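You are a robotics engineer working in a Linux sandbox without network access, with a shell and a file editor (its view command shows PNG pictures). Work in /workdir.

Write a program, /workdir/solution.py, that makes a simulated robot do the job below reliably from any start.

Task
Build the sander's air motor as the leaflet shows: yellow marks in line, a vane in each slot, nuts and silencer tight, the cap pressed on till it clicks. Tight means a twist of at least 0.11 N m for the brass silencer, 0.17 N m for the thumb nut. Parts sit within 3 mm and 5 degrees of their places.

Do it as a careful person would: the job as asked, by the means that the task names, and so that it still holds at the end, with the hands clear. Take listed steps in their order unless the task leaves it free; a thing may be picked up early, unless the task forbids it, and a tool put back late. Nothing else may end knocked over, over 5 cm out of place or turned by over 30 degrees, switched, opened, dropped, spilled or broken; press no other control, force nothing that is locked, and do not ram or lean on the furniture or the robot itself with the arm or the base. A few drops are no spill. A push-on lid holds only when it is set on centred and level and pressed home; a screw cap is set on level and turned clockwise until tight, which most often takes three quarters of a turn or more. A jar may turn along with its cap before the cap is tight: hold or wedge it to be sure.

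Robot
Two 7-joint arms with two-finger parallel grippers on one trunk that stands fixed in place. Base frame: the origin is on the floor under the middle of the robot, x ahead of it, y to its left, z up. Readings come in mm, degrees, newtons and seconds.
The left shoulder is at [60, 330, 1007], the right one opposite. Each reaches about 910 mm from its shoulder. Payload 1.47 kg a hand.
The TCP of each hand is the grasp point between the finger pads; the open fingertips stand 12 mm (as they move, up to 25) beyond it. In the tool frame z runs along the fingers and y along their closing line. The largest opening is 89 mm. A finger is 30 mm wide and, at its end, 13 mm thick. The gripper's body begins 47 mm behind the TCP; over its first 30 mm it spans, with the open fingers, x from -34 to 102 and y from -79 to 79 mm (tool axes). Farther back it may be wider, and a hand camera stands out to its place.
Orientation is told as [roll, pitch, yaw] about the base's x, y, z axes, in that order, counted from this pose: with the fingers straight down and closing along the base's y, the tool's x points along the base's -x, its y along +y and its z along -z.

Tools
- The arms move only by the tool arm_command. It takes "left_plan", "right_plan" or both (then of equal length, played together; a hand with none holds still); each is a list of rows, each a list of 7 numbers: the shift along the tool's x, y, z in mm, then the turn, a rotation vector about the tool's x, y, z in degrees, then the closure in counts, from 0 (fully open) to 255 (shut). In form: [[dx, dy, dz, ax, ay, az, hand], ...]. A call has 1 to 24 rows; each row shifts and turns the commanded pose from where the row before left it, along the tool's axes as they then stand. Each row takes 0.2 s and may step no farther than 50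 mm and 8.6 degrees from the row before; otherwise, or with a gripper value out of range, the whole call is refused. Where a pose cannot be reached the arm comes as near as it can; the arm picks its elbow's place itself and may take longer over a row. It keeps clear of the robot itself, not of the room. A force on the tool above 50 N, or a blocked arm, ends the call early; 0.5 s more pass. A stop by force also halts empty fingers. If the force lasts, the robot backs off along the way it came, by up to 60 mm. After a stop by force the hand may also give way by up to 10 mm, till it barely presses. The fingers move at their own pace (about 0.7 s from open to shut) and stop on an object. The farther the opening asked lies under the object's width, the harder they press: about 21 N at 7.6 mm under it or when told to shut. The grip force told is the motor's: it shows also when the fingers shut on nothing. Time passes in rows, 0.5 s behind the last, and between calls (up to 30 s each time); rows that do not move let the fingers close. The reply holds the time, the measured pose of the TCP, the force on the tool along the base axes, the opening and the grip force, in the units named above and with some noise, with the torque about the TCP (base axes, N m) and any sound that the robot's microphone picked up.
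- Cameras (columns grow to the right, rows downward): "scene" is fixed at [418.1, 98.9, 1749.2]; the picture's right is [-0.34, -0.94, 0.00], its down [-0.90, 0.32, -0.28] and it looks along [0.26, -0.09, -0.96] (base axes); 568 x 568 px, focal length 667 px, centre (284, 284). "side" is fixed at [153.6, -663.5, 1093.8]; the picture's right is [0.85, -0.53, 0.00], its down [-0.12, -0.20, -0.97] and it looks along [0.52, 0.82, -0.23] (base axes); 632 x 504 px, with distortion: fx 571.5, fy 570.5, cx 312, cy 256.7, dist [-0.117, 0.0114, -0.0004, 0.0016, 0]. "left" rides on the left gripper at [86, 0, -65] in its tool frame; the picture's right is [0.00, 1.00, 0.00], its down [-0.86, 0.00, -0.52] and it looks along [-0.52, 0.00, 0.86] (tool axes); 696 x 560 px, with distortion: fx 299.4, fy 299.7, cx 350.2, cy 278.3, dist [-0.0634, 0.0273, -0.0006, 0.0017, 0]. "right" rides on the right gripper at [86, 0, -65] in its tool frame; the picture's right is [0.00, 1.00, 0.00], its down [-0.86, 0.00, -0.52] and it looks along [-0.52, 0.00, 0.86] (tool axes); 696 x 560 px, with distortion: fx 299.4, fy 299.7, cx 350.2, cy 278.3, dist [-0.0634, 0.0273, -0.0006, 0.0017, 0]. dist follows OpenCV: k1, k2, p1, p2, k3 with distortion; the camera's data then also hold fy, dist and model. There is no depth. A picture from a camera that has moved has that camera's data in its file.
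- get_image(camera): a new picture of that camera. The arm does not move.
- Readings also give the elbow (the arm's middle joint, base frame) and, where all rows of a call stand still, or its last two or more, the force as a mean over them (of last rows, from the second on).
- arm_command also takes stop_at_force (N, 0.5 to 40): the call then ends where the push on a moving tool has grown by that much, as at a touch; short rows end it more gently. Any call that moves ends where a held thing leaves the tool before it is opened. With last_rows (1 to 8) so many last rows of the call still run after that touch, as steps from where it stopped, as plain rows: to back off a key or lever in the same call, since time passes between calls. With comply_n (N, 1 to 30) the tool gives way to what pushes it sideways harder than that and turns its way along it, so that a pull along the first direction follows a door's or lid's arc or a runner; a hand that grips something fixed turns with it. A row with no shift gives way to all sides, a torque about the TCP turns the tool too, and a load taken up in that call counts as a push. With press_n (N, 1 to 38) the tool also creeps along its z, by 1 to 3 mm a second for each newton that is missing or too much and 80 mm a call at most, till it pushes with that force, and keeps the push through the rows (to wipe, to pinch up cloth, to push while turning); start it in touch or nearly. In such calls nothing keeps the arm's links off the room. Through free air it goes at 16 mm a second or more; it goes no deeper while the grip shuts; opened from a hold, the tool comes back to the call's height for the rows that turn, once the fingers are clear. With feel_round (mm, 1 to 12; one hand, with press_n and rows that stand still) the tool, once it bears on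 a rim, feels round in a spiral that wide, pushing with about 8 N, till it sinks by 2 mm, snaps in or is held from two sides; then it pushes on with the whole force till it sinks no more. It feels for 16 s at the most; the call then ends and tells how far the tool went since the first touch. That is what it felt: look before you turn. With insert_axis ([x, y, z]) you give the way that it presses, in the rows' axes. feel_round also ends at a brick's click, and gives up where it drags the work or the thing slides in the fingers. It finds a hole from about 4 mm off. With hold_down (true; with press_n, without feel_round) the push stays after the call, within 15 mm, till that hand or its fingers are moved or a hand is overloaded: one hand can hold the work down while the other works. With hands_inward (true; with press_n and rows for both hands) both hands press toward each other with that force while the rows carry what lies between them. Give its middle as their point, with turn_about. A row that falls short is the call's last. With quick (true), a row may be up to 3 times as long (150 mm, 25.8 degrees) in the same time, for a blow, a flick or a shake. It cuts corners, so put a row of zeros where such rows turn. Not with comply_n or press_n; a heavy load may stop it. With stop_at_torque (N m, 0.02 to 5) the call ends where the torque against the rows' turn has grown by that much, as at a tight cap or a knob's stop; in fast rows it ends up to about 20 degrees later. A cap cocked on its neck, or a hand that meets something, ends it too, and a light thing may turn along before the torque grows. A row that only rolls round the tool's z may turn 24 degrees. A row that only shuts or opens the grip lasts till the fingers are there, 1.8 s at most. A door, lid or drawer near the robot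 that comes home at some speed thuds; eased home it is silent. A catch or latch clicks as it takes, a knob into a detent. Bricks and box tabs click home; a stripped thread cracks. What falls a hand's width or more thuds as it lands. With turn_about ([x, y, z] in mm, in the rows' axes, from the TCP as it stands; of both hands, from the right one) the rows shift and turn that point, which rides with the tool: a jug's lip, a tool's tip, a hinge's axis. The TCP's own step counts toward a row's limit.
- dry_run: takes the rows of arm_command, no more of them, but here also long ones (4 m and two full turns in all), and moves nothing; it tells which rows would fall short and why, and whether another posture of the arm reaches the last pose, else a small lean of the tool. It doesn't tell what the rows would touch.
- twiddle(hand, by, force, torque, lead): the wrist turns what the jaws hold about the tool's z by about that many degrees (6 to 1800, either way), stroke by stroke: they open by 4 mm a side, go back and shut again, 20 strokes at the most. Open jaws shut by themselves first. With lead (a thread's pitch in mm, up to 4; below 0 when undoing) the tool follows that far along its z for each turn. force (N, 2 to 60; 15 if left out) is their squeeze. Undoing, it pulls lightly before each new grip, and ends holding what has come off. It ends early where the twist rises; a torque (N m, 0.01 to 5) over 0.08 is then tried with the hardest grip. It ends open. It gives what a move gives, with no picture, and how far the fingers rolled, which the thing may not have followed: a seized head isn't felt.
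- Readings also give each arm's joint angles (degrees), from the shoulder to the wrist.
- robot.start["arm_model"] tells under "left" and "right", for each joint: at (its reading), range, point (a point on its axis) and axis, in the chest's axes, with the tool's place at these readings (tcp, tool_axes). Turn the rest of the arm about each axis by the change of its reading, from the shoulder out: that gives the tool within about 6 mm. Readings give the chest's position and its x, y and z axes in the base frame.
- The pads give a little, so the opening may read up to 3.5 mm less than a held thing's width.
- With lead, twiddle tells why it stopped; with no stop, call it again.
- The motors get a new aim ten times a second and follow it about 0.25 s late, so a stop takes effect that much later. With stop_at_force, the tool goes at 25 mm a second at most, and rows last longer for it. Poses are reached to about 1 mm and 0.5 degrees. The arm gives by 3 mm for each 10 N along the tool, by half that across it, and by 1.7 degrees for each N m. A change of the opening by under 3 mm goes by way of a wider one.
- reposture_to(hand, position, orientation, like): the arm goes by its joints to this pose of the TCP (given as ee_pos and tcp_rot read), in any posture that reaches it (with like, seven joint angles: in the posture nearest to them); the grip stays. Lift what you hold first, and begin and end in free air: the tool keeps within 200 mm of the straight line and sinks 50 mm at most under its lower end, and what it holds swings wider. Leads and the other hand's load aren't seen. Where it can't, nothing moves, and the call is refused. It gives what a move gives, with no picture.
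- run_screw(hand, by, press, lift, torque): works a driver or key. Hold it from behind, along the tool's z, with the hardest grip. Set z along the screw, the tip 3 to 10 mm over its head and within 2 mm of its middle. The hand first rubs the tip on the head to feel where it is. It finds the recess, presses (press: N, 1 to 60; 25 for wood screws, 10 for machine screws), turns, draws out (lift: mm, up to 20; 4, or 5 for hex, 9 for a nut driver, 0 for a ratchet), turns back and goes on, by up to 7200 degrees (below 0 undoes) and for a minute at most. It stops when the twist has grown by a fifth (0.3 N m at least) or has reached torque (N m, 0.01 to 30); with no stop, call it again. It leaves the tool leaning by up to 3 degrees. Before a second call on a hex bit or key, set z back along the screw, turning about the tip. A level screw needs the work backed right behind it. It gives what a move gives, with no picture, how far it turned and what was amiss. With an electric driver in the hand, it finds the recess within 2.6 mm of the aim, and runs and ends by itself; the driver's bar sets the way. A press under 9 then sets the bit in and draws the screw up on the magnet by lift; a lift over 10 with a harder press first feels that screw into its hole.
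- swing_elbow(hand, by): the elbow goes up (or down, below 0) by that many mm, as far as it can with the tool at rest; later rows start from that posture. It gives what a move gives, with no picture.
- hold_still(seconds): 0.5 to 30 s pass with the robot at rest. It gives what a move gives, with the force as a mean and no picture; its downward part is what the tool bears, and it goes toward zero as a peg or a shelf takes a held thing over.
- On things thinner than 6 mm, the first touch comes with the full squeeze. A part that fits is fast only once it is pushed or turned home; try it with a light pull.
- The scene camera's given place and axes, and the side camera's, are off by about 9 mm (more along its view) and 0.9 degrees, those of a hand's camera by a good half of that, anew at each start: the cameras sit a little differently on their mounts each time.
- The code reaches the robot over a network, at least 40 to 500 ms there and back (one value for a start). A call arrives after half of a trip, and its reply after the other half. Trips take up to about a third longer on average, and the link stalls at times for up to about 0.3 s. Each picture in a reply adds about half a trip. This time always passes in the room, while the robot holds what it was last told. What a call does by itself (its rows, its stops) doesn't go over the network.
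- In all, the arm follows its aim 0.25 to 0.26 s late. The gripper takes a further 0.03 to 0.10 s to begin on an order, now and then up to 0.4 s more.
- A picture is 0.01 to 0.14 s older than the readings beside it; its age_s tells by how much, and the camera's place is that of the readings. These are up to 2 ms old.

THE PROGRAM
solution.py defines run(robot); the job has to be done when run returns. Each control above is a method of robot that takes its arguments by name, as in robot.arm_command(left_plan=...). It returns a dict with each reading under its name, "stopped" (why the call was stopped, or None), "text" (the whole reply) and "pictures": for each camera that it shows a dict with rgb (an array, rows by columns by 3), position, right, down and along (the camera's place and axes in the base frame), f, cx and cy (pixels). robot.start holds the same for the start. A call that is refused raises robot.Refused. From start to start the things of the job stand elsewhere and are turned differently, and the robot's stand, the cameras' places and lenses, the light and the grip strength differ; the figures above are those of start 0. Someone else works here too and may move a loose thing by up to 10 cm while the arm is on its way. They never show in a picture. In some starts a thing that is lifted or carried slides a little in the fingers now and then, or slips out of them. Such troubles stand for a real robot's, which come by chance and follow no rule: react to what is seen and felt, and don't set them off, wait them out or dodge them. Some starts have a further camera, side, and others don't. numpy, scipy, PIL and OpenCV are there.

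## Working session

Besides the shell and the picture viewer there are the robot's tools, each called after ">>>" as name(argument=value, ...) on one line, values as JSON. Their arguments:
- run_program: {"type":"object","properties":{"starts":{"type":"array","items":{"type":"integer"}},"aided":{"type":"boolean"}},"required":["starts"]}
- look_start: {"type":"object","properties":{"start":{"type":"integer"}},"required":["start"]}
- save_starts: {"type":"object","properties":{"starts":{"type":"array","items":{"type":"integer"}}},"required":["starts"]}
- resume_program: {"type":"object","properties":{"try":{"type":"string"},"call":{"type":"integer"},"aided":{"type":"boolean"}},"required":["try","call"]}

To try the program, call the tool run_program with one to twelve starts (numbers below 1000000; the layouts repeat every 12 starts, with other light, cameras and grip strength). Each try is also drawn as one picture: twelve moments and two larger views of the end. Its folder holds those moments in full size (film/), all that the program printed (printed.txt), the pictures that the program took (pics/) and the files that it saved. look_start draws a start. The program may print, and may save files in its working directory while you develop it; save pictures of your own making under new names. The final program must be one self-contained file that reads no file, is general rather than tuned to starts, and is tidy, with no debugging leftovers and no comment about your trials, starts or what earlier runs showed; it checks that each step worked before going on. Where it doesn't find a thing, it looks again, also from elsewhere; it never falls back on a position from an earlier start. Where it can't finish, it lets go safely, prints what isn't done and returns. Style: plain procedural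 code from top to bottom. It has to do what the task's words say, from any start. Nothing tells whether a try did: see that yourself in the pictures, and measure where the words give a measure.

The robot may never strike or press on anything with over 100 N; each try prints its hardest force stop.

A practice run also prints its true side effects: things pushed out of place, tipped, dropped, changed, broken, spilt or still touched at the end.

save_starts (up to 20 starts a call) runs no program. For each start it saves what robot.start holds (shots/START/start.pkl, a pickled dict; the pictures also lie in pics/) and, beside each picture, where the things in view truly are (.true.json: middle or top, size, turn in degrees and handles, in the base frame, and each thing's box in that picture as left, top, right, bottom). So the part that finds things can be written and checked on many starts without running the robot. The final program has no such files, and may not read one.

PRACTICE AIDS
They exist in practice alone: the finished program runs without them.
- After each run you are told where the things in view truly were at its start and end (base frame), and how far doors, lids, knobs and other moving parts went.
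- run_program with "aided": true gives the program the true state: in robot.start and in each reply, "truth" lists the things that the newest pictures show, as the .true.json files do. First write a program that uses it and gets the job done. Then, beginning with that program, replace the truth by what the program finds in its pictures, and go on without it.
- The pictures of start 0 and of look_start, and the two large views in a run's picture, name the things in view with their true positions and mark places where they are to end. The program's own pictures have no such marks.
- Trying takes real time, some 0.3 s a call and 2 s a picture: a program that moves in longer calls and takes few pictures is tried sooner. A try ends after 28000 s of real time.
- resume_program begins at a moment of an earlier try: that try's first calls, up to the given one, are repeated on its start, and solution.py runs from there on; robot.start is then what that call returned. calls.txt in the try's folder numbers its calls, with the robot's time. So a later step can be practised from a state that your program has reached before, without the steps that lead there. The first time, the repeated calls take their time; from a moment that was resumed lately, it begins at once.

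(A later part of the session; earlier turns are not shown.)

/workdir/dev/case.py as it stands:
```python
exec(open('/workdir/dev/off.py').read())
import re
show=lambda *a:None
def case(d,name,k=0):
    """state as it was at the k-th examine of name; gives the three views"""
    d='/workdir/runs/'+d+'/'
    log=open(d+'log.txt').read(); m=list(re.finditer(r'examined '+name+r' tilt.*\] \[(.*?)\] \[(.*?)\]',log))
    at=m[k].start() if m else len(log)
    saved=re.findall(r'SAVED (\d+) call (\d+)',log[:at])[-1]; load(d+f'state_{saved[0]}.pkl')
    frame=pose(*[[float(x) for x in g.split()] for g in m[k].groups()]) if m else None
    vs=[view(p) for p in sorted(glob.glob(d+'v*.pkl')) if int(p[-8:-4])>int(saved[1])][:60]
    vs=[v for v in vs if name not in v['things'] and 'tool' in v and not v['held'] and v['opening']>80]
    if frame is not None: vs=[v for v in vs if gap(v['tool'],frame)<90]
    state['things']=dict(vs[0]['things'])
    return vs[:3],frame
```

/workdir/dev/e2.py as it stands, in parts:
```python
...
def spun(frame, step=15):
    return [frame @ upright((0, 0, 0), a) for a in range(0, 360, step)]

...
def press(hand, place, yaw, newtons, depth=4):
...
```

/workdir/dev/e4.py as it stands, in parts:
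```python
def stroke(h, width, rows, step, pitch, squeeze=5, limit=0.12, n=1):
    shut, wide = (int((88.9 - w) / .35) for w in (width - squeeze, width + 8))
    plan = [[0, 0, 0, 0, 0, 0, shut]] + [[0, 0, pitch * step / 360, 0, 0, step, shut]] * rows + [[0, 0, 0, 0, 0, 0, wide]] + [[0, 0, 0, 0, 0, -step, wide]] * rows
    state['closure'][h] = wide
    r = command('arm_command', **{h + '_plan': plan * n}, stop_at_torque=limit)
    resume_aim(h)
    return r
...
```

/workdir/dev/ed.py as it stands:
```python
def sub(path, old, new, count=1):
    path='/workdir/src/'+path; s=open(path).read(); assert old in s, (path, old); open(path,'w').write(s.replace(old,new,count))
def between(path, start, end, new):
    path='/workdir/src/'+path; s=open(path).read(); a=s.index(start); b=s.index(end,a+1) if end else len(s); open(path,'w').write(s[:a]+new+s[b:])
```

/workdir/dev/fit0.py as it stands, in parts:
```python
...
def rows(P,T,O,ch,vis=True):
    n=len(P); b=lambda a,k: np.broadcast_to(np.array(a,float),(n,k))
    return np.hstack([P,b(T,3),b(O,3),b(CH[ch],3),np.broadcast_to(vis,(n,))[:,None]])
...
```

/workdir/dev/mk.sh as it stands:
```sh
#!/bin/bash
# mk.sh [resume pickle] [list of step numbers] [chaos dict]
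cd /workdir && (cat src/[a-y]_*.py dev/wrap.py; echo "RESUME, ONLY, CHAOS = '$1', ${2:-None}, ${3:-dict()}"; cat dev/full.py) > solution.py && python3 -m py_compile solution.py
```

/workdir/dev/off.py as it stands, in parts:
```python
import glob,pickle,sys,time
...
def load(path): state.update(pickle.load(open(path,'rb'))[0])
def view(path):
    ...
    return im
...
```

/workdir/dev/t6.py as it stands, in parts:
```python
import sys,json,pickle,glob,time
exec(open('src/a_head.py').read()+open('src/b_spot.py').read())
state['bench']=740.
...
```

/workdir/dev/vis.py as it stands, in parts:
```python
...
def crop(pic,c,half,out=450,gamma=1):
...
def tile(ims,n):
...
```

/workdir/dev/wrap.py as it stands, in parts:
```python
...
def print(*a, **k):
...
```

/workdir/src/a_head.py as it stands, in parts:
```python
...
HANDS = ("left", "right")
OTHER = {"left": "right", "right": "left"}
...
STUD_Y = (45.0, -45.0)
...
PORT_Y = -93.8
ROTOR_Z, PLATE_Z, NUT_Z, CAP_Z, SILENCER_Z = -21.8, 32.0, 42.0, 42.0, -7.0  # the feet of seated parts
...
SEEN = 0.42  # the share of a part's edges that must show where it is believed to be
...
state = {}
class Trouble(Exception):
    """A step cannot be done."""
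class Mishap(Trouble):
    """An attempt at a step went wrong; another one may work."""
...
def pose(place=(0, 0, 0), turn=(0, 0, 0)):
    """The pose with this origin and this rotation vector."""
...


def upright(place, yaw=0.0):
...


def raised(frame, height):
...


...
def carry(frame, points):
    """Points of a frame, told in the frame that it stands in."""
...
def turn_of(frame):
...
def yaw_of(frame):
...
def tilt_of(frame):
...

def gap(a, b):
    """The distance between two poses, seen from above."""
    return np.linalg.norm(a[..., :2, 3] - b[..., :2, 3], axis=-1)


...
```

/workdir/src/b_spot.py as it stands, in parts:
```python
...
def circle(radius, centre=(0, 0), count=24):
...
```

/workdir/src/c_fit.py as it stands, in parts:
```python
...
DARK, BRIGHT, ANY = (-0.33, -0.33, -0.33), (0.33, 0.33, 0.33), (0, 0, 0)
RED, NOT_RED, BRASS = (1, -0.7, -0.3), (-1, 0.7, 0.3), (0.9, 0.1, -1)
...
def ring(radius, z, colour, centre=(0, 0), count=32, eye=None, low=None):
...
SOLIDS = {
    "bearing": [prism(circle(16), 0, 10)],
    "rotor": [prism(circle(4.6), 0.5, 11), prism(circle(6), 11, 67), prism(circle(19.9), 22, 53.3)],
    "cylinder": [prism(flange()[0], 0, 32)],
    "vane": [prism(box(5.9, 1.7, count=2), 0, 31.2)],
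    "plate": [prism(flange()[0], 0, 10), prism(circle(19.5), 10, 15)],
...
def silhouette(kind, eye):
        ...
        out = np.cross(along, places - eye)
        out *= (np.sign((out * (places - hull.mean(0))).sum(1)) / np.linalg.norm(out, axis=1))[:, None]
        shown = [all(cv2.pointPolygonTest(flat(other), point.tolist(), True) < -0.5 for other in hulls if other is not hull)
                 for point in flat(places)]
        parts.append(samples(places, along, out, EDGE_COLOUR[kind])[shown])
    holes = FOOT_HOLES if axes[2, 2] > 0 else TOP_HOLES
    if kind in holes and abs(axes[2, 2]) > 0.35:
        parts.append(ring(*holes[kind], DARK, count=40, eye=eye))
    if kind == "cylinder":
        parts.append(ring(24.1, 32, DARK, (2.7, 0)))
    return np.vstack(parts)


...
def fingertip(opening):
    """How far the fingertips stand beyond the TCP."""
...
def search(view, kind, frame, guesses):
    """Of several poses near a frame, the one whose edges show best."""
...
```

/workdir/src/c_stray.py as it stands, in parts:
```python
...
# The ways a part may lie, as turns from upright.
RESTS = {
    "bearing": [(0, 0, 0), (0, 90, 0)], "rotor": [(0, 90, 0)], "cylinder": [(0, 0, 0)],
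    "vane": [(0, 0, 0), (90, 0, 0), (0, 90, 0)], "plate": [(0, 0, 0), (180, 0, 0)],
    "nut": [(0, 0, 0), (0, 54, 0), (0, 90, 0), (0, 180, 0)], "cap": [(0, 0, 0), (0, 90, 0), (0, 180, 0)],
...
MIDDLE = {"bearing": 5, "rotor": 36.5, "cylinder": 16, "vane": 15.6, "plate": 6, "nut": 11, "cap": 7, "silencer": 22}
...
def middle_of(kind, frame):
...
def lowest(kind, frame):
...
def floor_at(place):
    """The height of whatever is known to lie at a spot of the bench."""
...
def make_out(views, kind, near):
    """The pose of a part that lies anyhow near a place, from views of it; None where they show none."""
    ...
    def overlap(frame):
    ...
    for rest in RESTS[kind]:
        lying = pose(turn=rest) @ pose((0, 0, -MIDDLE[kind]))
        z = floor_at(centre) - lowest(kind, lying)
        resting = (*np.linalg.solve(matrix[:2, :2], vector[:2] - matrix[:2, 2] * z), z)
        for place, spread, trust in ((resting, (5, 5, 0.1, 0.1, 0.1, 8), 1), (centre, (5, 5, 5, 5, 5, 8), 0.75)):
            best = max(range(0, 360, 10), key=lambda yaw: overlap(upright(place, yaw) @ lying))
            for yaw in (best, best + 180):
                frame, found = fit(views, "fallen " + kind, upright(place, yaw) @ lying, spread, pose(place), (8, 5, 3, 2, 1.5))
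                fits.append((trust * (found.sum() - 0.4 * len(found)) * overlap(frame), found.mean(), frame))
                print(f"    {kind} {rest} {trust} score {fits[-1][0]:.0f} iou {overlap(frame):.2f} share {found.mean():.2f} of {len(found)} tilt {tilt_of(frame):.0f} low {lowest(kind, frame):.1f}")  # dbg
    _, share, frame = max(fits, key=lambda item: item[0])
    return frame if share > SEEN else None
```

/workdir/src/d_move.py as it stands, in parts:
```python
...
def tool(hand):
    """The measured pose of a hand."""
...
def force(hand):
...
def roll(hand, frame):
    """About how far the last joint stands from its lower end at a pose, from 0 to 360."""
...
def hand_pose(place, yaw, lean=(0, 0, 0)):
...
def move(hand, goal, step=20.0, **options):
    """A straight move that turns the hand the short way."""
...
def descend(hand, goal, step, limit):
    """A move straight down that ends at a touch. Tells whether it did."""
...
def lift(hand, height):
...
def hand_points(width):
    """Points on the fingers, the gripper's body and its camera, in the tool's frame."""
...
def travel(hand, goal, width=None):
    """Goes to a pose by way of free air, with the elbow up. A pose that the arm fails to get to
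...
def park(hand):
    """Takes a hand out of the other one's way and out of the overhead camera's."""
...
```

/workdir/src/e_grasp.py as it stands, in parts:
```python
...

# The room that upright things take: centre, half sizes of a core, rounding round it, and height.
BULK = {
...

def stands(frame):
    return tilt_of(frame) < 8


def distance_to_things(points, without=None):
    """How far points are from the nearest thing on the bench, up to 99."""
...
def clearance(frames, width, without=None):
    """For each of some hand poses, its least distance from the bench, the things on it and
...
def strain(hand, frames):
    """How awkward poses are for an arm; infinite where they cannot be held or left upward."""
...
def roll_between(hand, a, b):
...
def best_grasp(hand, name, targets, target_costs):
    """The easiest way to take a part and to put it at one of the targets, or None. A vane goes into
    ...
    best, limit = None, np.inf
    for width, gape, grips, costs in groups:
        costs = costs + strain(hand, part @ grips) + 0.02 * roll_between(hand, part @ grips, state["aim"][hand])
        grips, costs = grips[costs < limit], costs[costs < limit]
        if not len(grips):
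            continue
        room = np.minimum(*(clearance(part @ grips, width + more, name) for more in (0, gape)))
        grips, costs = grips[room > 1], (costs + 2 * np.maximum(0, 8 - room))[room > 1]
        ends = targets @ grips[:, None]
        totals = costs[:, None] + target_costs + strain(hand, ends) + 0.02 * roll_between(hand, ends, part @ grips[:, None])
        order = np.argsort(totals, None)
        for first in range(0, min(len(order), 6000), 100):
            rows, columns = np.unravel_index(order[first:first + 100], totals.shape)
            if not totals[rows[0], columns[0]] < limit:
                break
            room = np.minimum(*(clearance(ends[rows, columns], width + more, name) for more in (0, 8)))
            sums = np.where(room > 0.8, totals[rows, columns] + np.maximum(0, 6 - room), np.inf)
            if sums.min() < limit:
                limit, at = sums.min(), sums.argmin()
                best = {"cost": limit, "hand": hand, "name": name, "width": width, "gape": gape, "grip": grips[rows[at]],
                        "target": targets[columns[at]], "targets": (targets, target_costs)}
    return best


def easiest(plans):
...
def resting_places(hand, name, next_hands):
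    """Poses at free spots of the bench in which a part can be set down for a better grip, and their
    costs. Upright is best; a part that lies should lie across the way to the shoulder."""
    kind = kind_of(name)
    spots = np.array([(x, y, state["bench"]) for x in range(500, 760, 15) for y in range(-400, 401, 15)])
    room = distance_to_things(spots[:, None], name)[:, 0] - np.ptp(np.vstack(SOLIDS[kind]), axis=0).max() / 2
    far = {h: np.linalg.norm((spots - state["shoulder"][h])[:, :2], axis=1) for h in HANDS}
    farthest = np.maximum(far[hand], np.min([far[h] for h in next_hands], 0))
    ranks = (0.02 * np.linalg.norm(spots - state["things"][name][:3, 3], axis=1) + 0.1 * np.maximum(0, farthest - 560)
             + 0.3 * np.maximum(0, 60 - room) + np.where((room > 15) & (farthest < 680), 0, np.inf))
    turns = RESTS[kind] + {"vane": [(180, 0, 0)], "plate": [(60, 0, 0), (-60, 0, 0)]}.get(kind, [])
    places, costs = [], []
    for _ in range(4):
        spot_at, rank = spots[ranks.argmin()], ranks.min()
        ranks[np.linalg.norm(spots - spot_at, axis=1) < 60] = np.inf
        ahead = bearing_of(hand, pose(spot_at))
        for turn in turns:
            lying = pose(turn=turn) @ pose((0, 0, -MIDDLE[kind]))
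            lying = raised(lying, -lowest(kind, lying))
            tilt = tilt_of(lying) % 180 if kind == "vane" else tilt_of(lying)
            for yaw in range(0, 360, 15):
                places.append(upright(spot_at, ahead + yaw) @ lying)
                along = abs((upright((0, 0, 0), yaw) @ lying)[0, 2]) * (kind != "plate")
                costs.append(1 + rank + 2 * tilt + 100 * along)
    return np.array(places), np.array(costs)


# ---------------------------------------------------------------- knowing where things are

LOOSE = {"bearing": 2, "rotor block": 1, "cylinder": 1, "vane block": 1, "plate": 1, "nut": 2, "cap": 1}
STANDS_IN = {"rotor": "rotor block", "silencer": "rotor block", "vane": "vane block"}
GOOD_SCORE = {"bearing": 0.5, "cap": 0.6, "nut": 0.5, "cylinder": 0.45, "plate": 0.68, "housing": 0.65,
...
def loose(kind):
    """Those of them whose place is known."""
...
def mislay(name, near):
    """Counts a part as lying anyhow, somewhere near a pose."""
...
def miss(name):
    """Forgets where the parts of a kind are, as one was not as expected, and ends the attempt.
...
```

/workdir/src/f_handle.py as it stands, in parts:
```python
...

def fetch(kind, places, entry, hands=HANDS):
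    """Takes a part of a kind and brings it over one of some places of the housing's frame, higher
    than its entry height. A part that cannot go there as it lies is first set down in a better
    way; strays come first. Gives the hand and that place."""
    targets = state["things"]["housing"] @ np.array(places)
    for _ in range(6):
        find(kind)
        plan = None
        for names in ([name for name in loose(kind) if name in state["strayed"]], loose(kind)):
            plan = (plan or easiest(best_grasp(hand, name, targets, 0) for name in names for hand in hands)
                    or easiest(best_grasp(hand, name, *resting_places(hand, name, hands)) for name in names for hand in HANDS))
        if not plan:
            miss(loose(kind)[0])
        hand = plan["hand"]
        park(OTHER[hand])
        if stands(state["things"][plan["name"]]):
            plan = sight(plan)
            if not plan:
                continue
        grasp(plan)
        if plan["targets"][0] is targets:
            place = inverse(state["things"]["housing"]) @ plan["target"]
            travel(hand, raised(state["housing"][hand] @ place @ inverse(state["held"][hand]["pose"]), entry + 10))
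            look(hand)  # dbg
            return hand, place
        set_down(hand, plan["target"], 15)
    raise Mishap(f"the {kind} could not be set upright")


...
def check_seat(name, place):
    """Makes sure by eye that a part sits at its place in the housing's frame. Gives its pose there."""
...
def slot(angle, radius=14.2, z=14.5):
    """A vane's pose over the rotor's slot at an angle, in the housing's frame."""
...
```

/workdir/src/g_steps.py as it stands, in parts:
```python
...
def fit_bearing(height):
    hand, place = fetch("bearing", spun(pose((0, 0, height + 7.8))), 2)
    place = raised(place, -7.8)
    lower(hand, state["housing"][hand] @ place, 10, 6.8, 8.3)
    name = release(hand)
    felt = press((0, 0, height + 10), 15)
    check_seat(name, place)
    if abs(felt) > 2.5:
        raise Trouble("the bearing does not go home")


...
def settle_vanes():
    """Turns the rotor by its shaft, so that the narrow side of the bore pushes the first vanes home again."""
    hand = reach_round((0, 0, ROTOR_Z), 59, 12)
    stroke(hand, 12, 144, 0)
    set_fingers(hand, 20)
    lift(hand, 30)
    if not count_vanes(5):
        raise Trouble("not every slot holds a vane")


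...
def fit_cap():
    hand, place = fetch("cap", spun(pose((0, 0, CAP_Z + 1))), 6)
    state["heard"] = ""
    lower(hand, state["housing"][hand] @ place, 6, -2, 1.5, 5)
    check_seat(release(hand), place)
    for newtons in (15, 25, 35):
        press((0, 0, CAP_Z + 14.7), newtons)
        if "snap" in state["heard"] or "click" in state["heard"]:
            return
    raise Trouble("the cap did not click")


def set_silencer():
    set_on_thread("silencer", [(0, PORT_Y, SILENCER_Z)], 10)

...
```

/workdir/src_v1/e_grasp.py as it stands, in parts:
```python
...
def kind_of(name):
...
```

```bash
cd /workdir; cp -r src src_v4; cat > /tmp/ed1.py <<'EOF'
exec(open('/workdir/dev/ed.py').read())
sub('c_fit.py','''    if kind == "cylinder":
        parts.append(ring(24.1, 32, DARK, (2.7, 0)))
''','''    face = 0 if axes[2, 2] > 0 else 1
    if kind == "bearing" and abs(axes[2, 2]) > 0.35:
        parts += [ring(13.05, 0.1 + 9.8 * face, RED, count=60), ring(9.05, 0.1 + 9.8 * face, NOT_RED, count=40)]
    if kind == "cylinder":
        parts.append(ring(24.1, 32 * face, DARK, (2.7, 0)))
''')
sub('c_stray.py','''"cylinder": [(0, 0, 0)],
''','''"cylinder": [(0, 0, 0), *ON_FLANK],
''')
sub('c_stray.py','''RESTS = {
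''','''ON_FLANK = [turn_of(pose(turn=(0, 90, 0)) @ upright((0, 0, 0), yaw)) for yaw in (25.7, 154.3)]
RESTS = {
''')
sub('c_stray.py','''                fits.append((trust * (found.sum() - 0.4 * len(found)) * overlap(frame), found.mean(), frame))
''','''                sunk = lowest(kind, frame) < state["bench"] - 1.2
                fits.append((trust * (found.sum() - 0.4 * len(found)) * overlap(frame) - 999 * sunk, found.mean(), frame))
''')
sub('c_stray.py','''    return frame if share > SEEN else None''','''    if stands(frame) and abs(frame[2, 3] - floor_at(frame[:3, 3])) < 3:
        frame = upright((*frame[:2, 3], floor_at(frame[:3, 3])), yaw_of(frame))
    return frame if share > SEEN else None''')
sub('e_grasp.py','''def stands(frame):
    return tilt_of(frame) < 8


''','')
sub('a_head.py','''def gap(a, b):''','''def stands(frame):
    return tilt_of(frame) < 8


def gap(a, b):''')
sub('g_steps.py','''    felt = press((0, 0, height + 10), 15)
    check_seat(name, place)
    if abs(felt) > 2.5:
        raise Trouble("the bearing does not go home")
''','''    for newtons in (15, 25, 35):
        felt = press((0, 0, height + 10), newtons)
        if felt < 1.5:
            break
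    check_seat(name, place)
    if felt > 2.5:
        mislay(name, state["things"][name])
        raise Mishap("the bearing does not go home")
''')
sub('g_steps.py','stroke(hand, 12, 144, 0)','stroke(hand, 12, 216, 0)')
EOF
python3 /tmp/ed1.py; export OMP_NUM_THREADS=1; dev/sum.sh runs/027_start{0,3,4,6,7,8,9} | cut -c1-110 | awk '/^---/{n=0} n++<7'
```

```text
--- runs/027_start0 FAILED nut 1 Mishap('the nut could not be set upright')
 CHAOS drop bearing 1 [587. 234. 891.]
lower bearing: the bearing slipped in the fingers
 examined bearing 1 tilt 5 middle [661.68 449.37 742.89
 RADII 157:13.4 85:14.7 13:15.8 301:17.2 229:15.3
 RADII 167:13.8 95:14.6 23:14.9 311:16.1 239:14.7
 CHAOS drop nut 1 [ 780. -192. 857.]
--- runs/027_start3 FAILED rotor Mishap('the rotor could not be gripped')
 CHAOS drop rotor [748. 227. 918.]
rotor: the rotor slipped in the fingers
 examined rotor tilt 90 middle [640.85 280.13 759.64
rotor: the rotor could not be gripped
 examined rotor tilt 90 middle [640.8 280.25 759.65
rotor: the rotor could not be gripped
--- runs/027_start4 FAILED cylinder Trouble('the cylinder is nowhere to be seen')
 CHAOS drop cylinder [677. 313. 893.]
cylinder: the cylinder slipped in the fingers
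 fell short 0 None [ 1.86 -0.38 5.2 
Stopped: the cylinder is nowhere to be seen. Not done: cylinder, vane 1, vane 2, vane 3, vane 4, vane 5, settl
--- runs/027_start6 FAILED end plate Mishap('the plate could not be set upright')
 RADII 157:13.5 85:15.1 13:16.0 301:17.0 229:15.5
 RADII 171:13.8 99:14.7 27:15.1 315:16.8 243:15.5
 CHAOS drop plate [ 666. -146. 871.]
end plate: the plate slipped in the fingers
 examined plate tilt 180 middle [ 695.95 -121.79 748.79
 grasp plate right w 58.7 cost 378 lean 0 droop 0.82 roll 326 -> lean 0 droop 0.60 roll 330 tilt 180 at [ 590.
--- runs/027_start7 FAILED vane 5 Mishap('the vane could not be gripped')
 CHAOS drop vane 4 [ 602. -162. 909.]
vane 1: the vane slipped in the fingers
 examined vane 4 tilt 90 middle [ 653.61 -145.42 741.57
vane 5: the vane could not be gripped
 examined vane 4 tilt 90 middle [ 653.52 -145.24 741.58
vane 5: the vane could not be gripped
--- runs/027_start8 FAILED lower bearing Trouble('the bearing does not go home')
lower bearing: the bearing slipped in the fingers
 examined bearing 2 tilt 4 middle [546.72 103.81 742.56
Stopped: the bearing does not go home. Not done: lower bearing, rotor, cylinder, vane 1, vane 2, vane 3, vane 
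--- runs/027_start9 FAILED lower bearing Trouble('the bearing does not go home')
 not held 0.0
lower bearing: the bearing could not be gripped
lower bearing: the bearing slipped in the fingers
 examined bearing 1 tilt 3 middle [571.7 392.13 742.84
Stopped: the bearing does not go home. Not done: lower bearing, rotor, cylinder, vane 1, vane 2, vane 3, vane 
 fell short 0 None [-0.15 -4.94 -1. 
```

```bash
cd /workdir; cat > /tmp/ed2.py <<'EOF'
exec(open('/workdir/dev/ed.py').read())
sub('c_stray.py','''ON_FLANK = [turn_of(pose(turn=(0, 90, 0)) @ upright((0, 0, 0), yaw)) for yaw in (25.7, 154.3)]
''','''ON_FLANK = [turn_of(pose(turn=(0, 90, 0)) @ upright((0, 0, 0), yaw)) for yaw in (25.7, 180)]
''')
EOF
python3 /tmp/ed2.py; export OMP_NUM_THREADS=1; cat > /tmp/t.py <<'EOF'
exec(open('/workdir/dev/case.py').read())
ims=[]
d='/workdir/runs/027_start4/'
load(d+'state_3.pkl')
vs=[view(p) for p in sorted(glob.glob(d+'v*.pkl'))[:70]]
vs=[v for v in vs if 'cylinder' not in v['things'] and 'rotor' in v['things'] and v['things']['rotor'][2,3]>755 and 'tool' in v and not v['held'] and np.hypot(*(v['tool'][:2,3]-(721,404)))<80][:3]
print(len(vs)); state['things']=dict(vs[0]['things'])
f=make_out(vs,'cylinder',np.array([721,404,740.])); print(f)
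ims+=[crop(v,(721,404,760),75,300,kinds=[('fallen cylinder',f)] if f is not None else []) for v in vs]
for dd,name in (('027_start8','bearing 2'),('027_start9','bearing 1'),('027_start0','bearing 1')):
    vs,fr=case(dd,name); f=make_out(vs,'bearing',fr[:3,3]); print(f[:3,3],tilt_of(f))
    ims.append(crop(vs[0],f[:3,3],30,300,kinds=[('fallen bearing',f)]))
tile(ims,3)
EOF
python3 /tmp/t.py
```

```text
3
    cylinder (0, 0, 0) 1 score -39 iou 0.51 share 0.12 of 276 tilt 0 low 739.8
    cylinder (0, 0, 0) 1 score -41 iou 0.51 share 0.11 of 276 tilt 0 low 739.9
    cylinder (0, 0, 0) 0.75 score -28 iou 0.52 share 0.14 of 276 tilt 7 low 742.5
    cylinder (0, 0, 0) 0.75 score -29 iou 0.52 share 0.13 of 276 tilt 4 low 744.4
    cylinder [20.15 88.35 20.15] 1 score 60 iou 0.70 share 0.71 of 274 tilt 90 low 739.8
    cylinder [20.15 88.35 20.15] 1 score -3 iou 0.47 share 0.37 of 276 tilt 90 low 739.8
    cylinder [20.15 88.35 20.15] 0.75 score 53 iou 0.71 share 0.76 of 275 tilt 90 low 739.6
    cylinder [20.15 88.35 20.15] 0.75 score -998 iou 0.47 share 0.41 of 276 tilt 90 low 738.6
    cylinder [127.28   0.   127.28] 1 score -5 iou 0.58 share 0.37 of 276 tilt 90 low 739.8
    cylinder [127.28   0.   127.28] 1 score -7 iou 0.57 share 0.36 of 276 tilt 90 low 739.8
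    cylinder [127.28   0.   127.28] 0.75 score -1003 iou 0.61 share 0.37 of 276 tilt 90 low 733.8
    cylinder [127.28   0.   127.28] 0.75 score -1002 iou 0.61 share 0.38 of 276 tilt 90 low 733.5
[[  0.07   0.14  -0.99 736.87]
 [ -0.43  -0.89  -0.15 405.59]
 [ -0.9    0.43  -0.   769.2 ]
 [  0.     0.     0.     1.  ]]
    bearing (0, 0, 0) 1 score 165 iou 0.86 share 0.80 of 480 tilt 0 low 739.7
    bearing (0, 0, 0) 1 score 167 iou 0.86 share 0.80 of 480 tilt 0 low 739.7
    bearing (0, 0, 0) 0.75 score 133 iou 0.86 share 0.83 of 480 tilt 1 low 739.2
    bearing (0, 0, 0) 0.75 score 128 iou 0.85 share 0.82 of 480 tilt 1 low 739.2
    bearing (0, 90, 0) 1 score -21 iou 0.56 share 0.26 of 280 tilt 90 low 739.9
    bearing (0, 90, 0) 1 score -23 iou 0.56 share 0.25 of 280 tilt 90 low 739.9
    bearing (0, 90, 0) 0.75 score -1028 iou 0.74 share 0.29 of 480 tilt 82 low 731.7
    bearing (0, 90, 0) 0.75 score -1025 iou 0.74 share 0.30 of 480 tilt 99 low 731.7
[546.71 104.18 739.9 ] 0.0
    bearing (0, 0, 0) 1 score 163 iou 0.83 share 0.81 of 480 tilt 0 low 739.7
    bearing (0, 0, 0) 1 score 154 iou 0.83 share 0.79 of 480 tilt 0 low 739.7
    bearing (0, 0, 0) 0.75 score 140 iou 0.84 share 0.86 of 480 tilt 0 low 739.1
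    bearing (0, 0, 0) 0.75 score 139 iou 0.84 share 0.86 of 480 tilt 0 low 739.1
    bearing (0, 90, 0) 1 score -21 iou 0.55 share 0.26 of 280 tilt 90 low 739.9
    bearing (0, 90, 0) 1 score -20 iou 0.55 share 0.27 of 280 tilt 90 low 739.9
    bearing (0, 90, 0) 0.75 score -1010 iou 0.72 share 0.35 of 380 tilt 83 low 731.7
    bearing (0, 90, 0) 0.75 score -1010 iou 0.73 share 0.34 of 380 tilt 97 low 731.5
[571.77 392.43 739.95] 0.0
    bearing (0, 0, 0) 1 score 169 iou 0.83 share 0.82 of 480 tilt 0 low 739.7
    bearing (0, 0, 0) 1 score 167 iou 0.83 share 0.82 of 480 tilt 0 low 739.7
    bearing (0, 0, 0) 0.75 score 143 iou 0.84 share 0.88 of 480 tilt 0 low 739.2
    bearing (0, 0, 0) 0.75 score 138 iou 0.84 share 0.86 of 480 tilt 0 low 739.2
    bearing (0, 90, 0) 1 score -17 iou 0.56 share 0.29 of 280 tilt 90 low 740.0
    bearing (0, 90, 0) 1 score -19 iou 0.56 share 0.28 of 280 tilt 90 low 740.0
    bearing (0, 90, 0) 0.75 score -1008 iou 0.72 share 0.36 of 380 tilt 95 low 732.4
    bearing (0, 90, 0) 0.75 score -1017 iou 0.71 share 0.33 of 480 tilt 85 low 732.3
[661.78 449.55 739.95] 0.0
```

View /workdir/view/a.png

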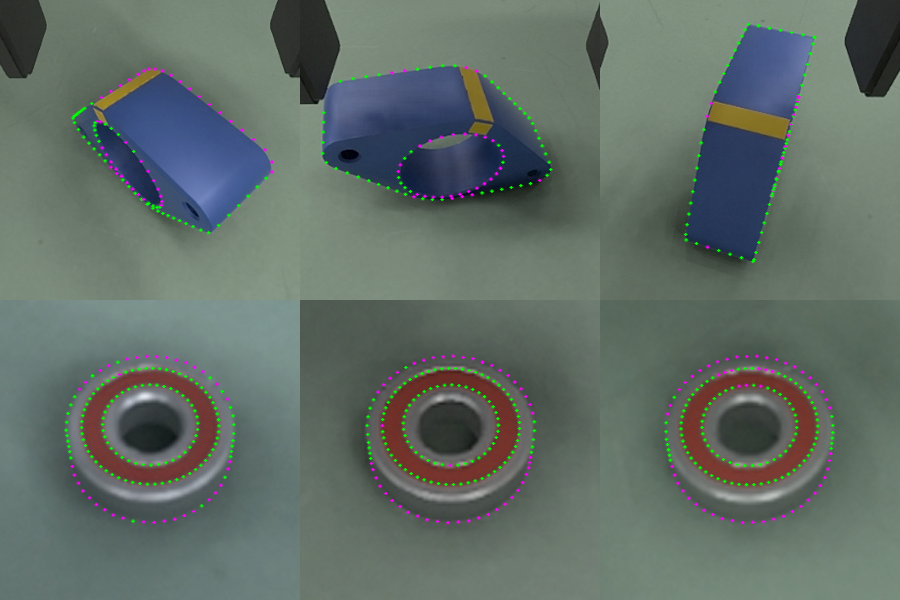

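```bash
cd /workdir; cat > /tmp/ed3.py <<'EOF'
exec(open('/workdir/dev/ed.py').read())
sub('e_grasp.py','''        ends = targets @ grips[:, None]
        totals = costs[:, None] + target_costs + strain(hand, ends) + 0.02 * roll_between(hand, ends, part @ grips[:, None])
''','''        ends = targets @ grips[:, None]
        tips = ends[..., 2, 3] + fingertip(width) * ends[..., 2, 2] - abs(ends[..., 2, :2]) @ (15, width / 2 + 17)
        falls = np.maximum(0, state["bench"] + 0.9 - tips)
        ends[..., 2, 3] += falls
        totals = (costs[:, None] + target_costs + strain(hand, ends) + np.where(falls < 12, 6 * falls, np.inf)
                  + 0.02 * roll_between(hand, ends, part @ grips[:, None]))
''')
sub('e_grasp.py','''                        "target": targets[columns[at]], "targets": (targets, target_costs)}''',
'''                        "target": raised(targets[columns[at]], falls[rows[at], columns[at]]), "targets": (targets, target_costs)}''')
between('e_grasp.py','''    turns = RESTS[kind] + {''','''    places, costs = [], []''','')
sub('e_grasp.py','''        for turn in turns:
            lying''','''        for turn in LET_GO.get(kind, RESTS[kind]):
            lying''')
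sub('e_grasp.py','''[0, 2]) * (kind != "plate")''','''[0, 1 if kind == "plate" else 2])''')
sub('e_grasp.py','''# The room that upright things take''','''# The turns from upright in which a part may be let go, where they are not just the ways it may lie.
LET_GO = {
    "vane": RESTS["vane"] + [(180, 0, 0)], "cylinder": [(0, 0, 0)],
    "plate": [(angle, 0, 0) for angle in (0, 60, -60, 75, -75, 180)],
    "nut": [(0, angle, 0) for angle in (0, 54, 90, 105, 180)], "cap": [(0, angle, 0) for angle in (0, 55, 90, 180)],
}

# The room that upright things take''')
sub('e_grasp.py','''

# ---------------------------------------------------------------- knowing where things are
''','''

def best_drag(hand, name):
    """The easiest way to drag a part into the open, with the shut fingertips on its top, or None.
    It is best dragged along its own axis, so that it does not roll."""
    kind, part = kind_of(name), state["things"][name]
    body, middle = carry(part, np.vstack(SOLIDS[kind])), middle_of(kind, part)
    ways = np.array([(*way, 0) for length in (30, 55, 80) for way in circle(length)])
    lengths = np.linalg.norm(ways, axis=1)
    room = distance_to_things(body + (0, 0, 1) + ways[:, None, None] * np.linspace(0, 1, 7)[:, None, None], name).min(2)
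    outside = np.linalg.norm(np.maximum(0, abs(middle + ways - (640, 0, 0)) - (130, 400, np.inf)), axis=1)
    way_costs = (3 * np.maximum(0, 45 - room[:, -1]) + 10 * np.maximum(0, np.minimum(room[:, 0], 3) - room.min(1))
                 + 0.2 * lengths + 2 * outside + 40 * (1 - abs(ways @ part[:3, 2]) / lengths))
    frames = np.array([hand_pose((0, 0, 0), yaw) @ pose(turn=(0, tilt, 0)) for yaw in range(0, 360, 10) for tilt in range(-50, 55, 10)])
    corners = np.c_[-15 * np.sign(frames[:, 2, 0].round(3)), np.zeros(len(frames)), np.full(len(frames), fingertip(0))]
    frames[:, :3, 3] = np.r_[middle[:2], body[:, 2].max()] - (frames[:, :3, :3] @ corners[..., None])[..., 0]
    costs = strain(hand, frames) + 0.02 * roll_between(hand, frames, state["aim"][hand])
    plans = []
    for at in way_costs.argsort()[:12]:
        along = [pose(share * ways[at]) @ frames for share in np.linspace(0, 1, 5)]
        clear = np.min([clearance(poses, 0, name) for poses in along], 0)
        totals = way_costs[at] + costs + strain(hand, along[-1]) + np.where(clear > 0.5, 4 * np.maximum(0, 5 - clear), np.inf)
        if totals.min() < np.inf:
            plans.append({"cost": totals.min(), "hand": hand, "name": name, "start": frames[totals.argmin()], "way": ways[at]})
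    return easiest(plans)


# ---------------------------------------------------------------- knowing where things are
''')
sub('f_handle.py','''def fetch(kind''','''def drag(plan):
    """Drags a part that no grip can get at into the open."""
    hand, name, start = plan["hand"], plan["name"], plan["start"]
    part = state["things"][name]
    park(OTHER[hand])
    travel(hand, raised(start, 15), 0)
    descend(hand, raised(start, lowest(kind_of(name), part) + 1 - carry(start, hand_points(0))[:, 2].min()), 1.5, 4)
    print("  drag", name, hand, plan["way"], "lean", 180 - tilt_of(start), tool(hand)[2, 3] - start[2, 3], force(hand))  # dbg
    move(hand, pose(plan["way"]) @ state["aim"][hand], 4, stop_at_force=20)
    print("  dragged", tool(hand)[:3, 3] - start[:3, 3], force(hand))  # dbg
    lift(hand, 30)
    mislay(name, pose(plan["way"]) @ part)


def fetch(kind''')
sub('f_handle.py','''        if not plan:
            miss(loose(kind)[0])
        hand = plan["hand"]
''','''        if not plan:
            plan = easiest(best_drag(hand, name) for name in loose(kind) if name in state["strayed"] for hand in HANDS)
            if not plan:
                miss(loose(kind)[0])
            drag(plan)
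            continue
        hand = plan["hand"]
''')
EOF
python3 /tmp/ed3.py; export OMP_NUM_THREADS=1; cat > /tmp/t.py <<'EOF'
exec(open('/workdir/dev/case.py').read())
def desc(p):
    if not p: return None
    if 'way' in p: return f"drag {p['hand']} cost {p['cost']:.0f} way {p['way']} lean {180-tilt_of(p['start']):.0f} clear {clearance([p['start']],0,p['name'])}"
    g=state['things'][p['name']]@p['grip']; e=p['target']@p['grip']
    return f"{p['hand']} w {p['width']} cost {p['cost']:.0f} lean {180-tilt_of(g):.0f} -> {180-tilt_of(e):.0f} tilt {tilt_of(p['target']):.0f} fall {lowest(kind_of(p['name']),p['target'])-state['bench']:.1f} at {p['target'][:3,3].round()}"
for dd,name in (('027_start0','nut 1'),('027_start3','rotor'),('027_start6','plate'),('027_start7','vane 4'),('027_start1','cap')):
    if name.startswith('nut'): name=re.search(r'examined (nut \d)',open(f'/workdir/runs/{dd}/log.txt').read())[1]
    vs,fr=case(dd,name); state['things'][name]=fr; state['strayed'][name]=fr[:3,3]; t=time.time()
    print(name,tilt_of(fr).round(),fr[:3,3])
    print('  rest',desc(easiest(best_grasp(h,name,*resting_places(h,name,HANDS)) for h in HANDS)),round(time.time()-t,1)); t=time.time()
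    print('  ',desc(easiest(best_drag(h,name) for h in HANDS)),round(time.time()-t,1))
EOF
python3 /tmp/t.py
```

```text
nut 1 180.0 [ 624.11 -142.41  757.59]
  rest left w 24.4 cost 264 lean 50 -> 25 tilt 105 fall 0.7 at [550.  59. 757.] 3.3
   drag right cost 46 way [ 25.98 -15.     0.  ] lean 0 clear [19.75] 50.3
rotor 90.0 [625.95 313.45 759.64]
  rest None 0.3
   drag left cost 24 way [-69.28  40.     0.  ] lean 0 clear [8.27] 37.2
plate 180.0 [ 695.95 -121.8   754.79]
  rest right w 58.7 cost 380 lean 0 -> 0 tilt 180 fall 0.0 at [ 590. -295.  755.] 0.8
   drag right cost 51 way [ -0. -55.   0.] lean 0 clear [24.63] 56.4
vane 4 90.0 [ 661.39 -131.9   741.57]
  rest None 0.6
   drag right cost 84 way [ 14.24 -53.13   0.  ] lean 0 clear [7.92] 66.3
cap 180.0 [898.21 -18.06 753.91]
  rest None 0.5
   None 46.7
```

```bash
cd /workdir; cat > /tmp/ed4.py <<'EOF'
exec(open('/workdir/dev/ed.py').read())
sub('e_grasp.py','''for yaw in range(0, 360, 10) for tilt in range(-50, 55, 10)])''','''for yaw in range(0, 360, 15) for tilt in range(-50, 55, 25)])''')
sub('e_grasp.py','''    plans = []
    for at in way_costs.argsort()[:12]:
        along = [pose(share * ways[at]) @ frames for share in np.linspace(0, 1, 5)]
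        clear = np.min([clearance(poses, 0, name) for poses in along], 0)
        totals = way_costs[at] + costs + strain(hand, along[-1]) + np.where(clear > 0.5, 4 * np.maximum(0, 5 - clear), np.inf)
        if totals.min() < np.inf:
            plans.append({"cost": totals.min(), "hand": hand, "name": name, "start": frames[totals.argmin()], "way": ways[at]})
    return easiest(plans)
''','''    for at in way_costs.argsort()[:16] if costs.min() < np.inf else ():
        totals = way_costs[at] + costs + strain(hand, pose(ways[at]) @ frames)
        for share in np.linspace(0, 1, 5):
            live = totals < np.inf
            if live.any():
                clear = clearance(pose(share * ways[at]) @ frames[live], 0, name)
                totals[live] += np.where(clear > 0.5, np.maximum(0, 6 - clear), np.inf)
        if totals.min() < np.inf:
            return {"cost": totals.min(), "hand": hand, "name": name, "start": frames[totals.argmin()], "way": ways[at]}
    return None
''')
EOF
python3 /tmp/ed4.py; export OMP_NUM_THREADS=1; cat > dev/seq.py <<'EOF'
exec(open('/workdir/dev/case.py').read())
def desc(p):
    if not p: return None
    if 'way' in p: return f"drag {p['hand']} cost {p['cost']:.0f} way {p['way']} lean {180-tilt_of(p['start']):.0f} clear {clearance([p['start']],0,p['name'])}"
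    g=state['things'][p['name']]@p['grip']; e=p['target']@p['grip']
    return f"{p['hand']} w {p['width']} cost {p['cost']:.0f} lean {180-tilt_of(g):.0f} -> {180-tilt_of(e):.0f} tilt {tilt_of(p['target']):.0f} fall {lowest(kind_of(p['name']),p['target'])-state['bench']:.1f} at {p['target'][:3,3].round()}"
def settle(kind,T):
    t=tilt_of(T); new={'nut':{105:90},'cap':{55:0},'plate':{60:0,75:0}}.get(kind,{}).get(round(t),t)
    m=middle_of(kind,T)
    if abs(new-t)>1:
        ax=np.cross(T[:3,2],(0,0,1)); T=pose(m,ax/np.linalg.norm(ax)*(t-new))@pose(-m)@T
    return raised(T,state['bench']-lowest(kind,T))
PLACES=dict(bearing=spun(pose((0,0,-2.2))),rotor=spun(pose((0,0,ROTOR_Z))),cylinder=[pose()],vane=spun(slot(228),180),plate=spun(pose((0,0,PLATE_Z)),180),nut=[f for y in STUD_Y for f in spun(pose((0,y,NUT_Z+4)))],cap=spun(pose((0,0,CAP_Z+1))),silencer=spun(pose((0,PORT_Y,SILENCER_Z+4))))
def sequence(name,fr,talk=True):
    kind=kind_of(name); hands=['right'] if kind=='vane' else HANDS; out=''
    for k in range(6):
        state['things'][name]=fr; state['strayed'][name]=fr[:3,3]; t=time.time()
        p=easiest(best_grasp(h,name,state['things']['housing']@np.array(PLACES[kind]),0) for h in hands)
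        if p:
            if talk: print('  final',desc(p))
            return out+'F'
        p=easiest(best_grasp(h,name,*resting_places(h,name,hands)) for h in HANDS) or easiest(best_drag(h,name) for h in HANDS)
        if talk: print('  ',desc(p),round(time.time()-t,1))
        if not p: return out+'X'
        out+='d' if 'way' in p else 's'
        fr=pose(p['way'])@fr if 'way' in p else settle(kind,p['target'])
    return out+'X'
if __name__=='__main__':
  for dd,name in (('027_start0','nut 1'),('027_start3','rotor'),('027_start6','plate'),('027_start7','vane 4'),('027_start1','cap')):
    vs,fr=case(dd,name); print(name,tilt_of(fr).round(),fr[:3,3]); sequence(name,fr)
EOF
python3 dev/seq.py
```

```text
nut 1 180.0 [ 624.11 -142.41  757.59]
   left w 24.4 cost 264 lean 50 -> 25 tilt 105 fall 0.7 at [550.  59. 757.] 6.3
  final left w 24.4 cost 44 lean 45 -> 45 tilt 0 fall 84.2 at [679. 105. 824.]
rotor 90.0 [625.95 313.45 759.64]
   drag left cost 24 way [-69.28  40.     0.  ] lean 0 clear [8.27] 1.1
  final left w 40.0 cost 59 lean 60 -> 30 tilt 0 fall 16.7 at [680.  60. 756.]
plate 180.0 [ 695.95 -121.8   754.79]
   right w 58.7 cost 380 lean 0 -> 0 tilt 180 fall 0.0 at [ 590. -295.  755.] 1.0
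   right w 58.7 cost 207 lean 55 -> 50 tilt 75 fall 0.0 at [ 590. -349.  793.] 1.7
  final right w 58.7 cost 13 lean 15 -> 15 tilt 0 fall 70.1 at [680.  60. 810.]
vane 4 90.0 [ 661.39 -131.9   741.57]
   drag right cost 84 way [ 14.24 -53.13   0.  ] lean 0 clear [7.5] 1.0
   right w 11.8 cost 71 lean 35 -> 55 tilt 0 fall 1.0 at [ 620. -340.  741.] 1.1
  final right w 3.6 cost 9 lean 6 -> 6 tilt 0 fall 52.4 at [670.  50. 792.]
cap 180.0 [898.21 -18.06 753.91]
   None 0.8
```

```bash
cd /workdir; export OMP_NUM_THREADS=1; cat > dev/mc.py <<'EOF'
__name__='x'
exec(open('/workdir/dev/seq.py').read())
for d in sys.argv[1:]:
    rng=np.random.default_rng(int(d.split('start')[1]))
    for name,step in (('bearing 1',1),('rotor',2),('cylinder',3),('vane 2',4),('vane 4',4),('plate',4),('nut 1',4),('cap',4),('silencer',4)):
        for rep in range(3):
            load(f'/workdir/runs/{d}/state_{step}.pkl'); kind=kind_of(name)
            if name not in state['things']: continue
            if kind in ('nut','cap','silencer'):
                for n in list(state['things']):
                    if kind_of(n) in ('vane','plate','bearing') and n not in state['taken']: del state['things'][n]
            org=state['things'].pop(name)
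            while True:
                lying=pose(turn=RESTS[kind][rng.integers(len(RESTS[kind]))])@pose((0,0,-MIDDLE[kind]))
                a=rng.uniform(0,6.28); r=rng.uniform(20,110)
                T=upright((org[0,3]+r*np.cos(a),org[1,3]+r*np.sin(a),0),rng.uniform(0,360))@lying; T=raised(T,state['bench']-lowest(kind,T))
                if distance_to_things(carry(T,np.vstack(SOLIDS[kind]))[None]).min()>0 and T[0,3]<880: break
            res=sequence(name,T,False)
            print(d,name,round(tilt_of(T)),T[:2,3].round(),res,flush=True)
            if res[-1]=='X': pickle.dump((d,step,name,T,{k:v for k,v in state['things'].items() if k!=name}),open(f'/tmp/fail_{d}_{kind}_{rep}.pkl','wb'))
EOF
rm -f /tmp/fail_*; (timeout 560 python3 dev/mc.py 024_start0 024_start1 024_start2 > /tmp/mc1.txt 2>&1 &) ; timeout 560 python3 dev/mc.py 024_start4 024_start7 024_start9 > /tmp/mc2.txt 2>&1; sleep 5; cat /tmp/mc1.txt /tmp/mc2.txt | awk '{print $2,$NF}' | sort | uniq -c | awk '{printf "%s:%s=%s ",$2,$3,$1}'; echo; grep -h "X$" /tmp/mc[12].txt; grep -h Error /tmp/mc[12].txt
```

```text
bearing:F=5 bearing:dssF=1 bearing:sF=3 bearing:ssF=9 cap:F=4 cap:sF=9 cap:ssF=5 cylinder:F=6 cylinder:ddddddX=12 nut:F=8 nut:dF=1 nut:dsF=1 nut:sF=7 nut:ssF=1 plate:F=6 plate:dsF=3 plate:sF=3 plate:ssF=6 rotor:F=1 rotor:ddsF=2 rotor:dsF=3 rotor:sF=12 silencer:F=8 silencer:dF=1 silencer:ddF=1 silencer:dddssF=1 silencer:dssF=1 silencer:ssF=3 vane:F=15 vane:dF=1 vane:dsF=1 vane:sF=8 vane:ssF=1 vane:ssssssX=10 
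024_start0 cylinder 90 [689. 333.] ddddddX
024_start0 cylinder 90 [748. 284.] ddddddX
024_start0 vane 2 90 [547.  11.] ssssssX
024_start1 cylinder 90 [679. 303.] ddddddX
024_start1 cylinder 90 [726. 243.] ddddddX
024_start1 cylinder 90 [736. 225.] ddddddX
024_start1 vane 2 90 [ 470. -224.] ssssssX
024_start1 vane 2 90 [533. -60.] ssssssX
024_start1 vane 4 90 [ 549. -119.] ssssssX
024_start2 cylinder 90 [627. 289.] ddddddX
024_start2 vane 2 90 [ 560. -165.] ssssssX
024_start4 cylinder 90 [710. 358.] ddddddX
024_start4 cylinder 90 [685. 428.] ddddddX
024_start4 vane 2 90 [ 433. -114.] ssssssX
024_start4 vane 4 90 [ 521. -328.] ssssssX
024_start4 vane 4 90 [ 495. -317.] ssssssX
024_start7 cylinder 90 [799. 321.] ddddddX
024_start7 cylinder 90 [734. 333.] ddddddX
024_start7 vane 2 90 [551. -46.] ssssssX
024_start9 cylinder 90 [711. 242.] ddddddX
024_start9 cylinder 90 [669. 207.] ddddddX
024_start9 vane 2 90 [ 587. -222.] ssssssX
```

```bash
cd /workdir; export OMP_NUM_THREADS=1; cat > /tmp/t.py <<'EOF'
__name__='x'
exec(open('/workdir/dev/seq.py').read())
for f in sorted(glob.glob('/tmp/fail_*vane*'))[:3]:
    d,step,name,T,things=pickle.load(open(f,'rb')); load(f'/workdir/runs/{d}/state_{step}.pkl'); state['things']=things
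    print(f,T[2,:3].round(1),T[:3,3]); sequence(name,T)
EOF
python3 /tmp/t.py | cut -c1-120 | awk '/^.tmp/{n=0} n++<4'
```

```text
/tmp/fail_024_start0_vane_2.pkl [0. 1. 0.] [546.85  11.27 741.65]
   right w 11.8 cost 63 lean 35 -> 55 tilt 180 fall 0.8 at [500.  35. 772.] 1.4
   right w 11.8 cost 9 lean 0 -> 0 tilt 180 fall 0.0 at [500.  35. 771.] 1.7
   right w 11.8 cost 9 lean 0 -> 0 tilt 180 fall 0.0 at [500.  35. 771.] 1.3
/tmp/fail_024_start1_vane_0.pkl [-1.  0.  0.] [ 469.94 -223.53  745.8 ]
   right w 3.6 cost 56 lean 55 -> 35 tilt 180 fall 0.0 at [ 500. -370.  771.] 0.8
   right w 3.6 cost 8 lean 0 -> 0 tilt 180 fall 0.0 at [ 500. -370.  771.] 0.9
   right w 3.6 cost 8 lean 0 -> 0 tilt 180 fall 0.0 at [ 500. -370.  771.] 0.9
/tmp/fail_024_start1_vane_2.pkl [0. 1. 0.] [ 548.63 -118.82  741.6 ]
   left w 11.8 cost 198 lean 0 -> 0 tilt 90 fall 0.3 at [490. -22. 742.] 1.2
   left w 11.8 cost 48 lean 55 -> 35 tilt 180 fall 0.0 at [500. -10. 771.] 1.4
   right w 11.8 cost 8 lean 0 -> 0 tilt 180 fall 0.0 at [500. -10. 771.] 1.3
```

```bash
cd /workdir; cat > /tmp/ed5.py <<'EOF'
exec(open('/workdir/dev/ed.py').read())
sub('e_grasp.py','''"cylinder": [(0, 0, 0)],
    "plate"''','''"cylinder": [(0, 0, 0)], "bearing": [(0, angle, 0) for angle in (0, 50, 90)],
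    "plate"''')
EOF
python3 /tmp/ed5.py; dev/mk.sh "" None "dict(by={0:'nut',1:'cap',2:'silencer',3:'rotor',4:'cylinder',5:'bearing silencer',6:'plate nut',7:'vane cap',8:'rotor vane',9:'nut plate',10:'silencer bearing',11:'vane nut'},seed=0)"
```

```text
(no output)
```

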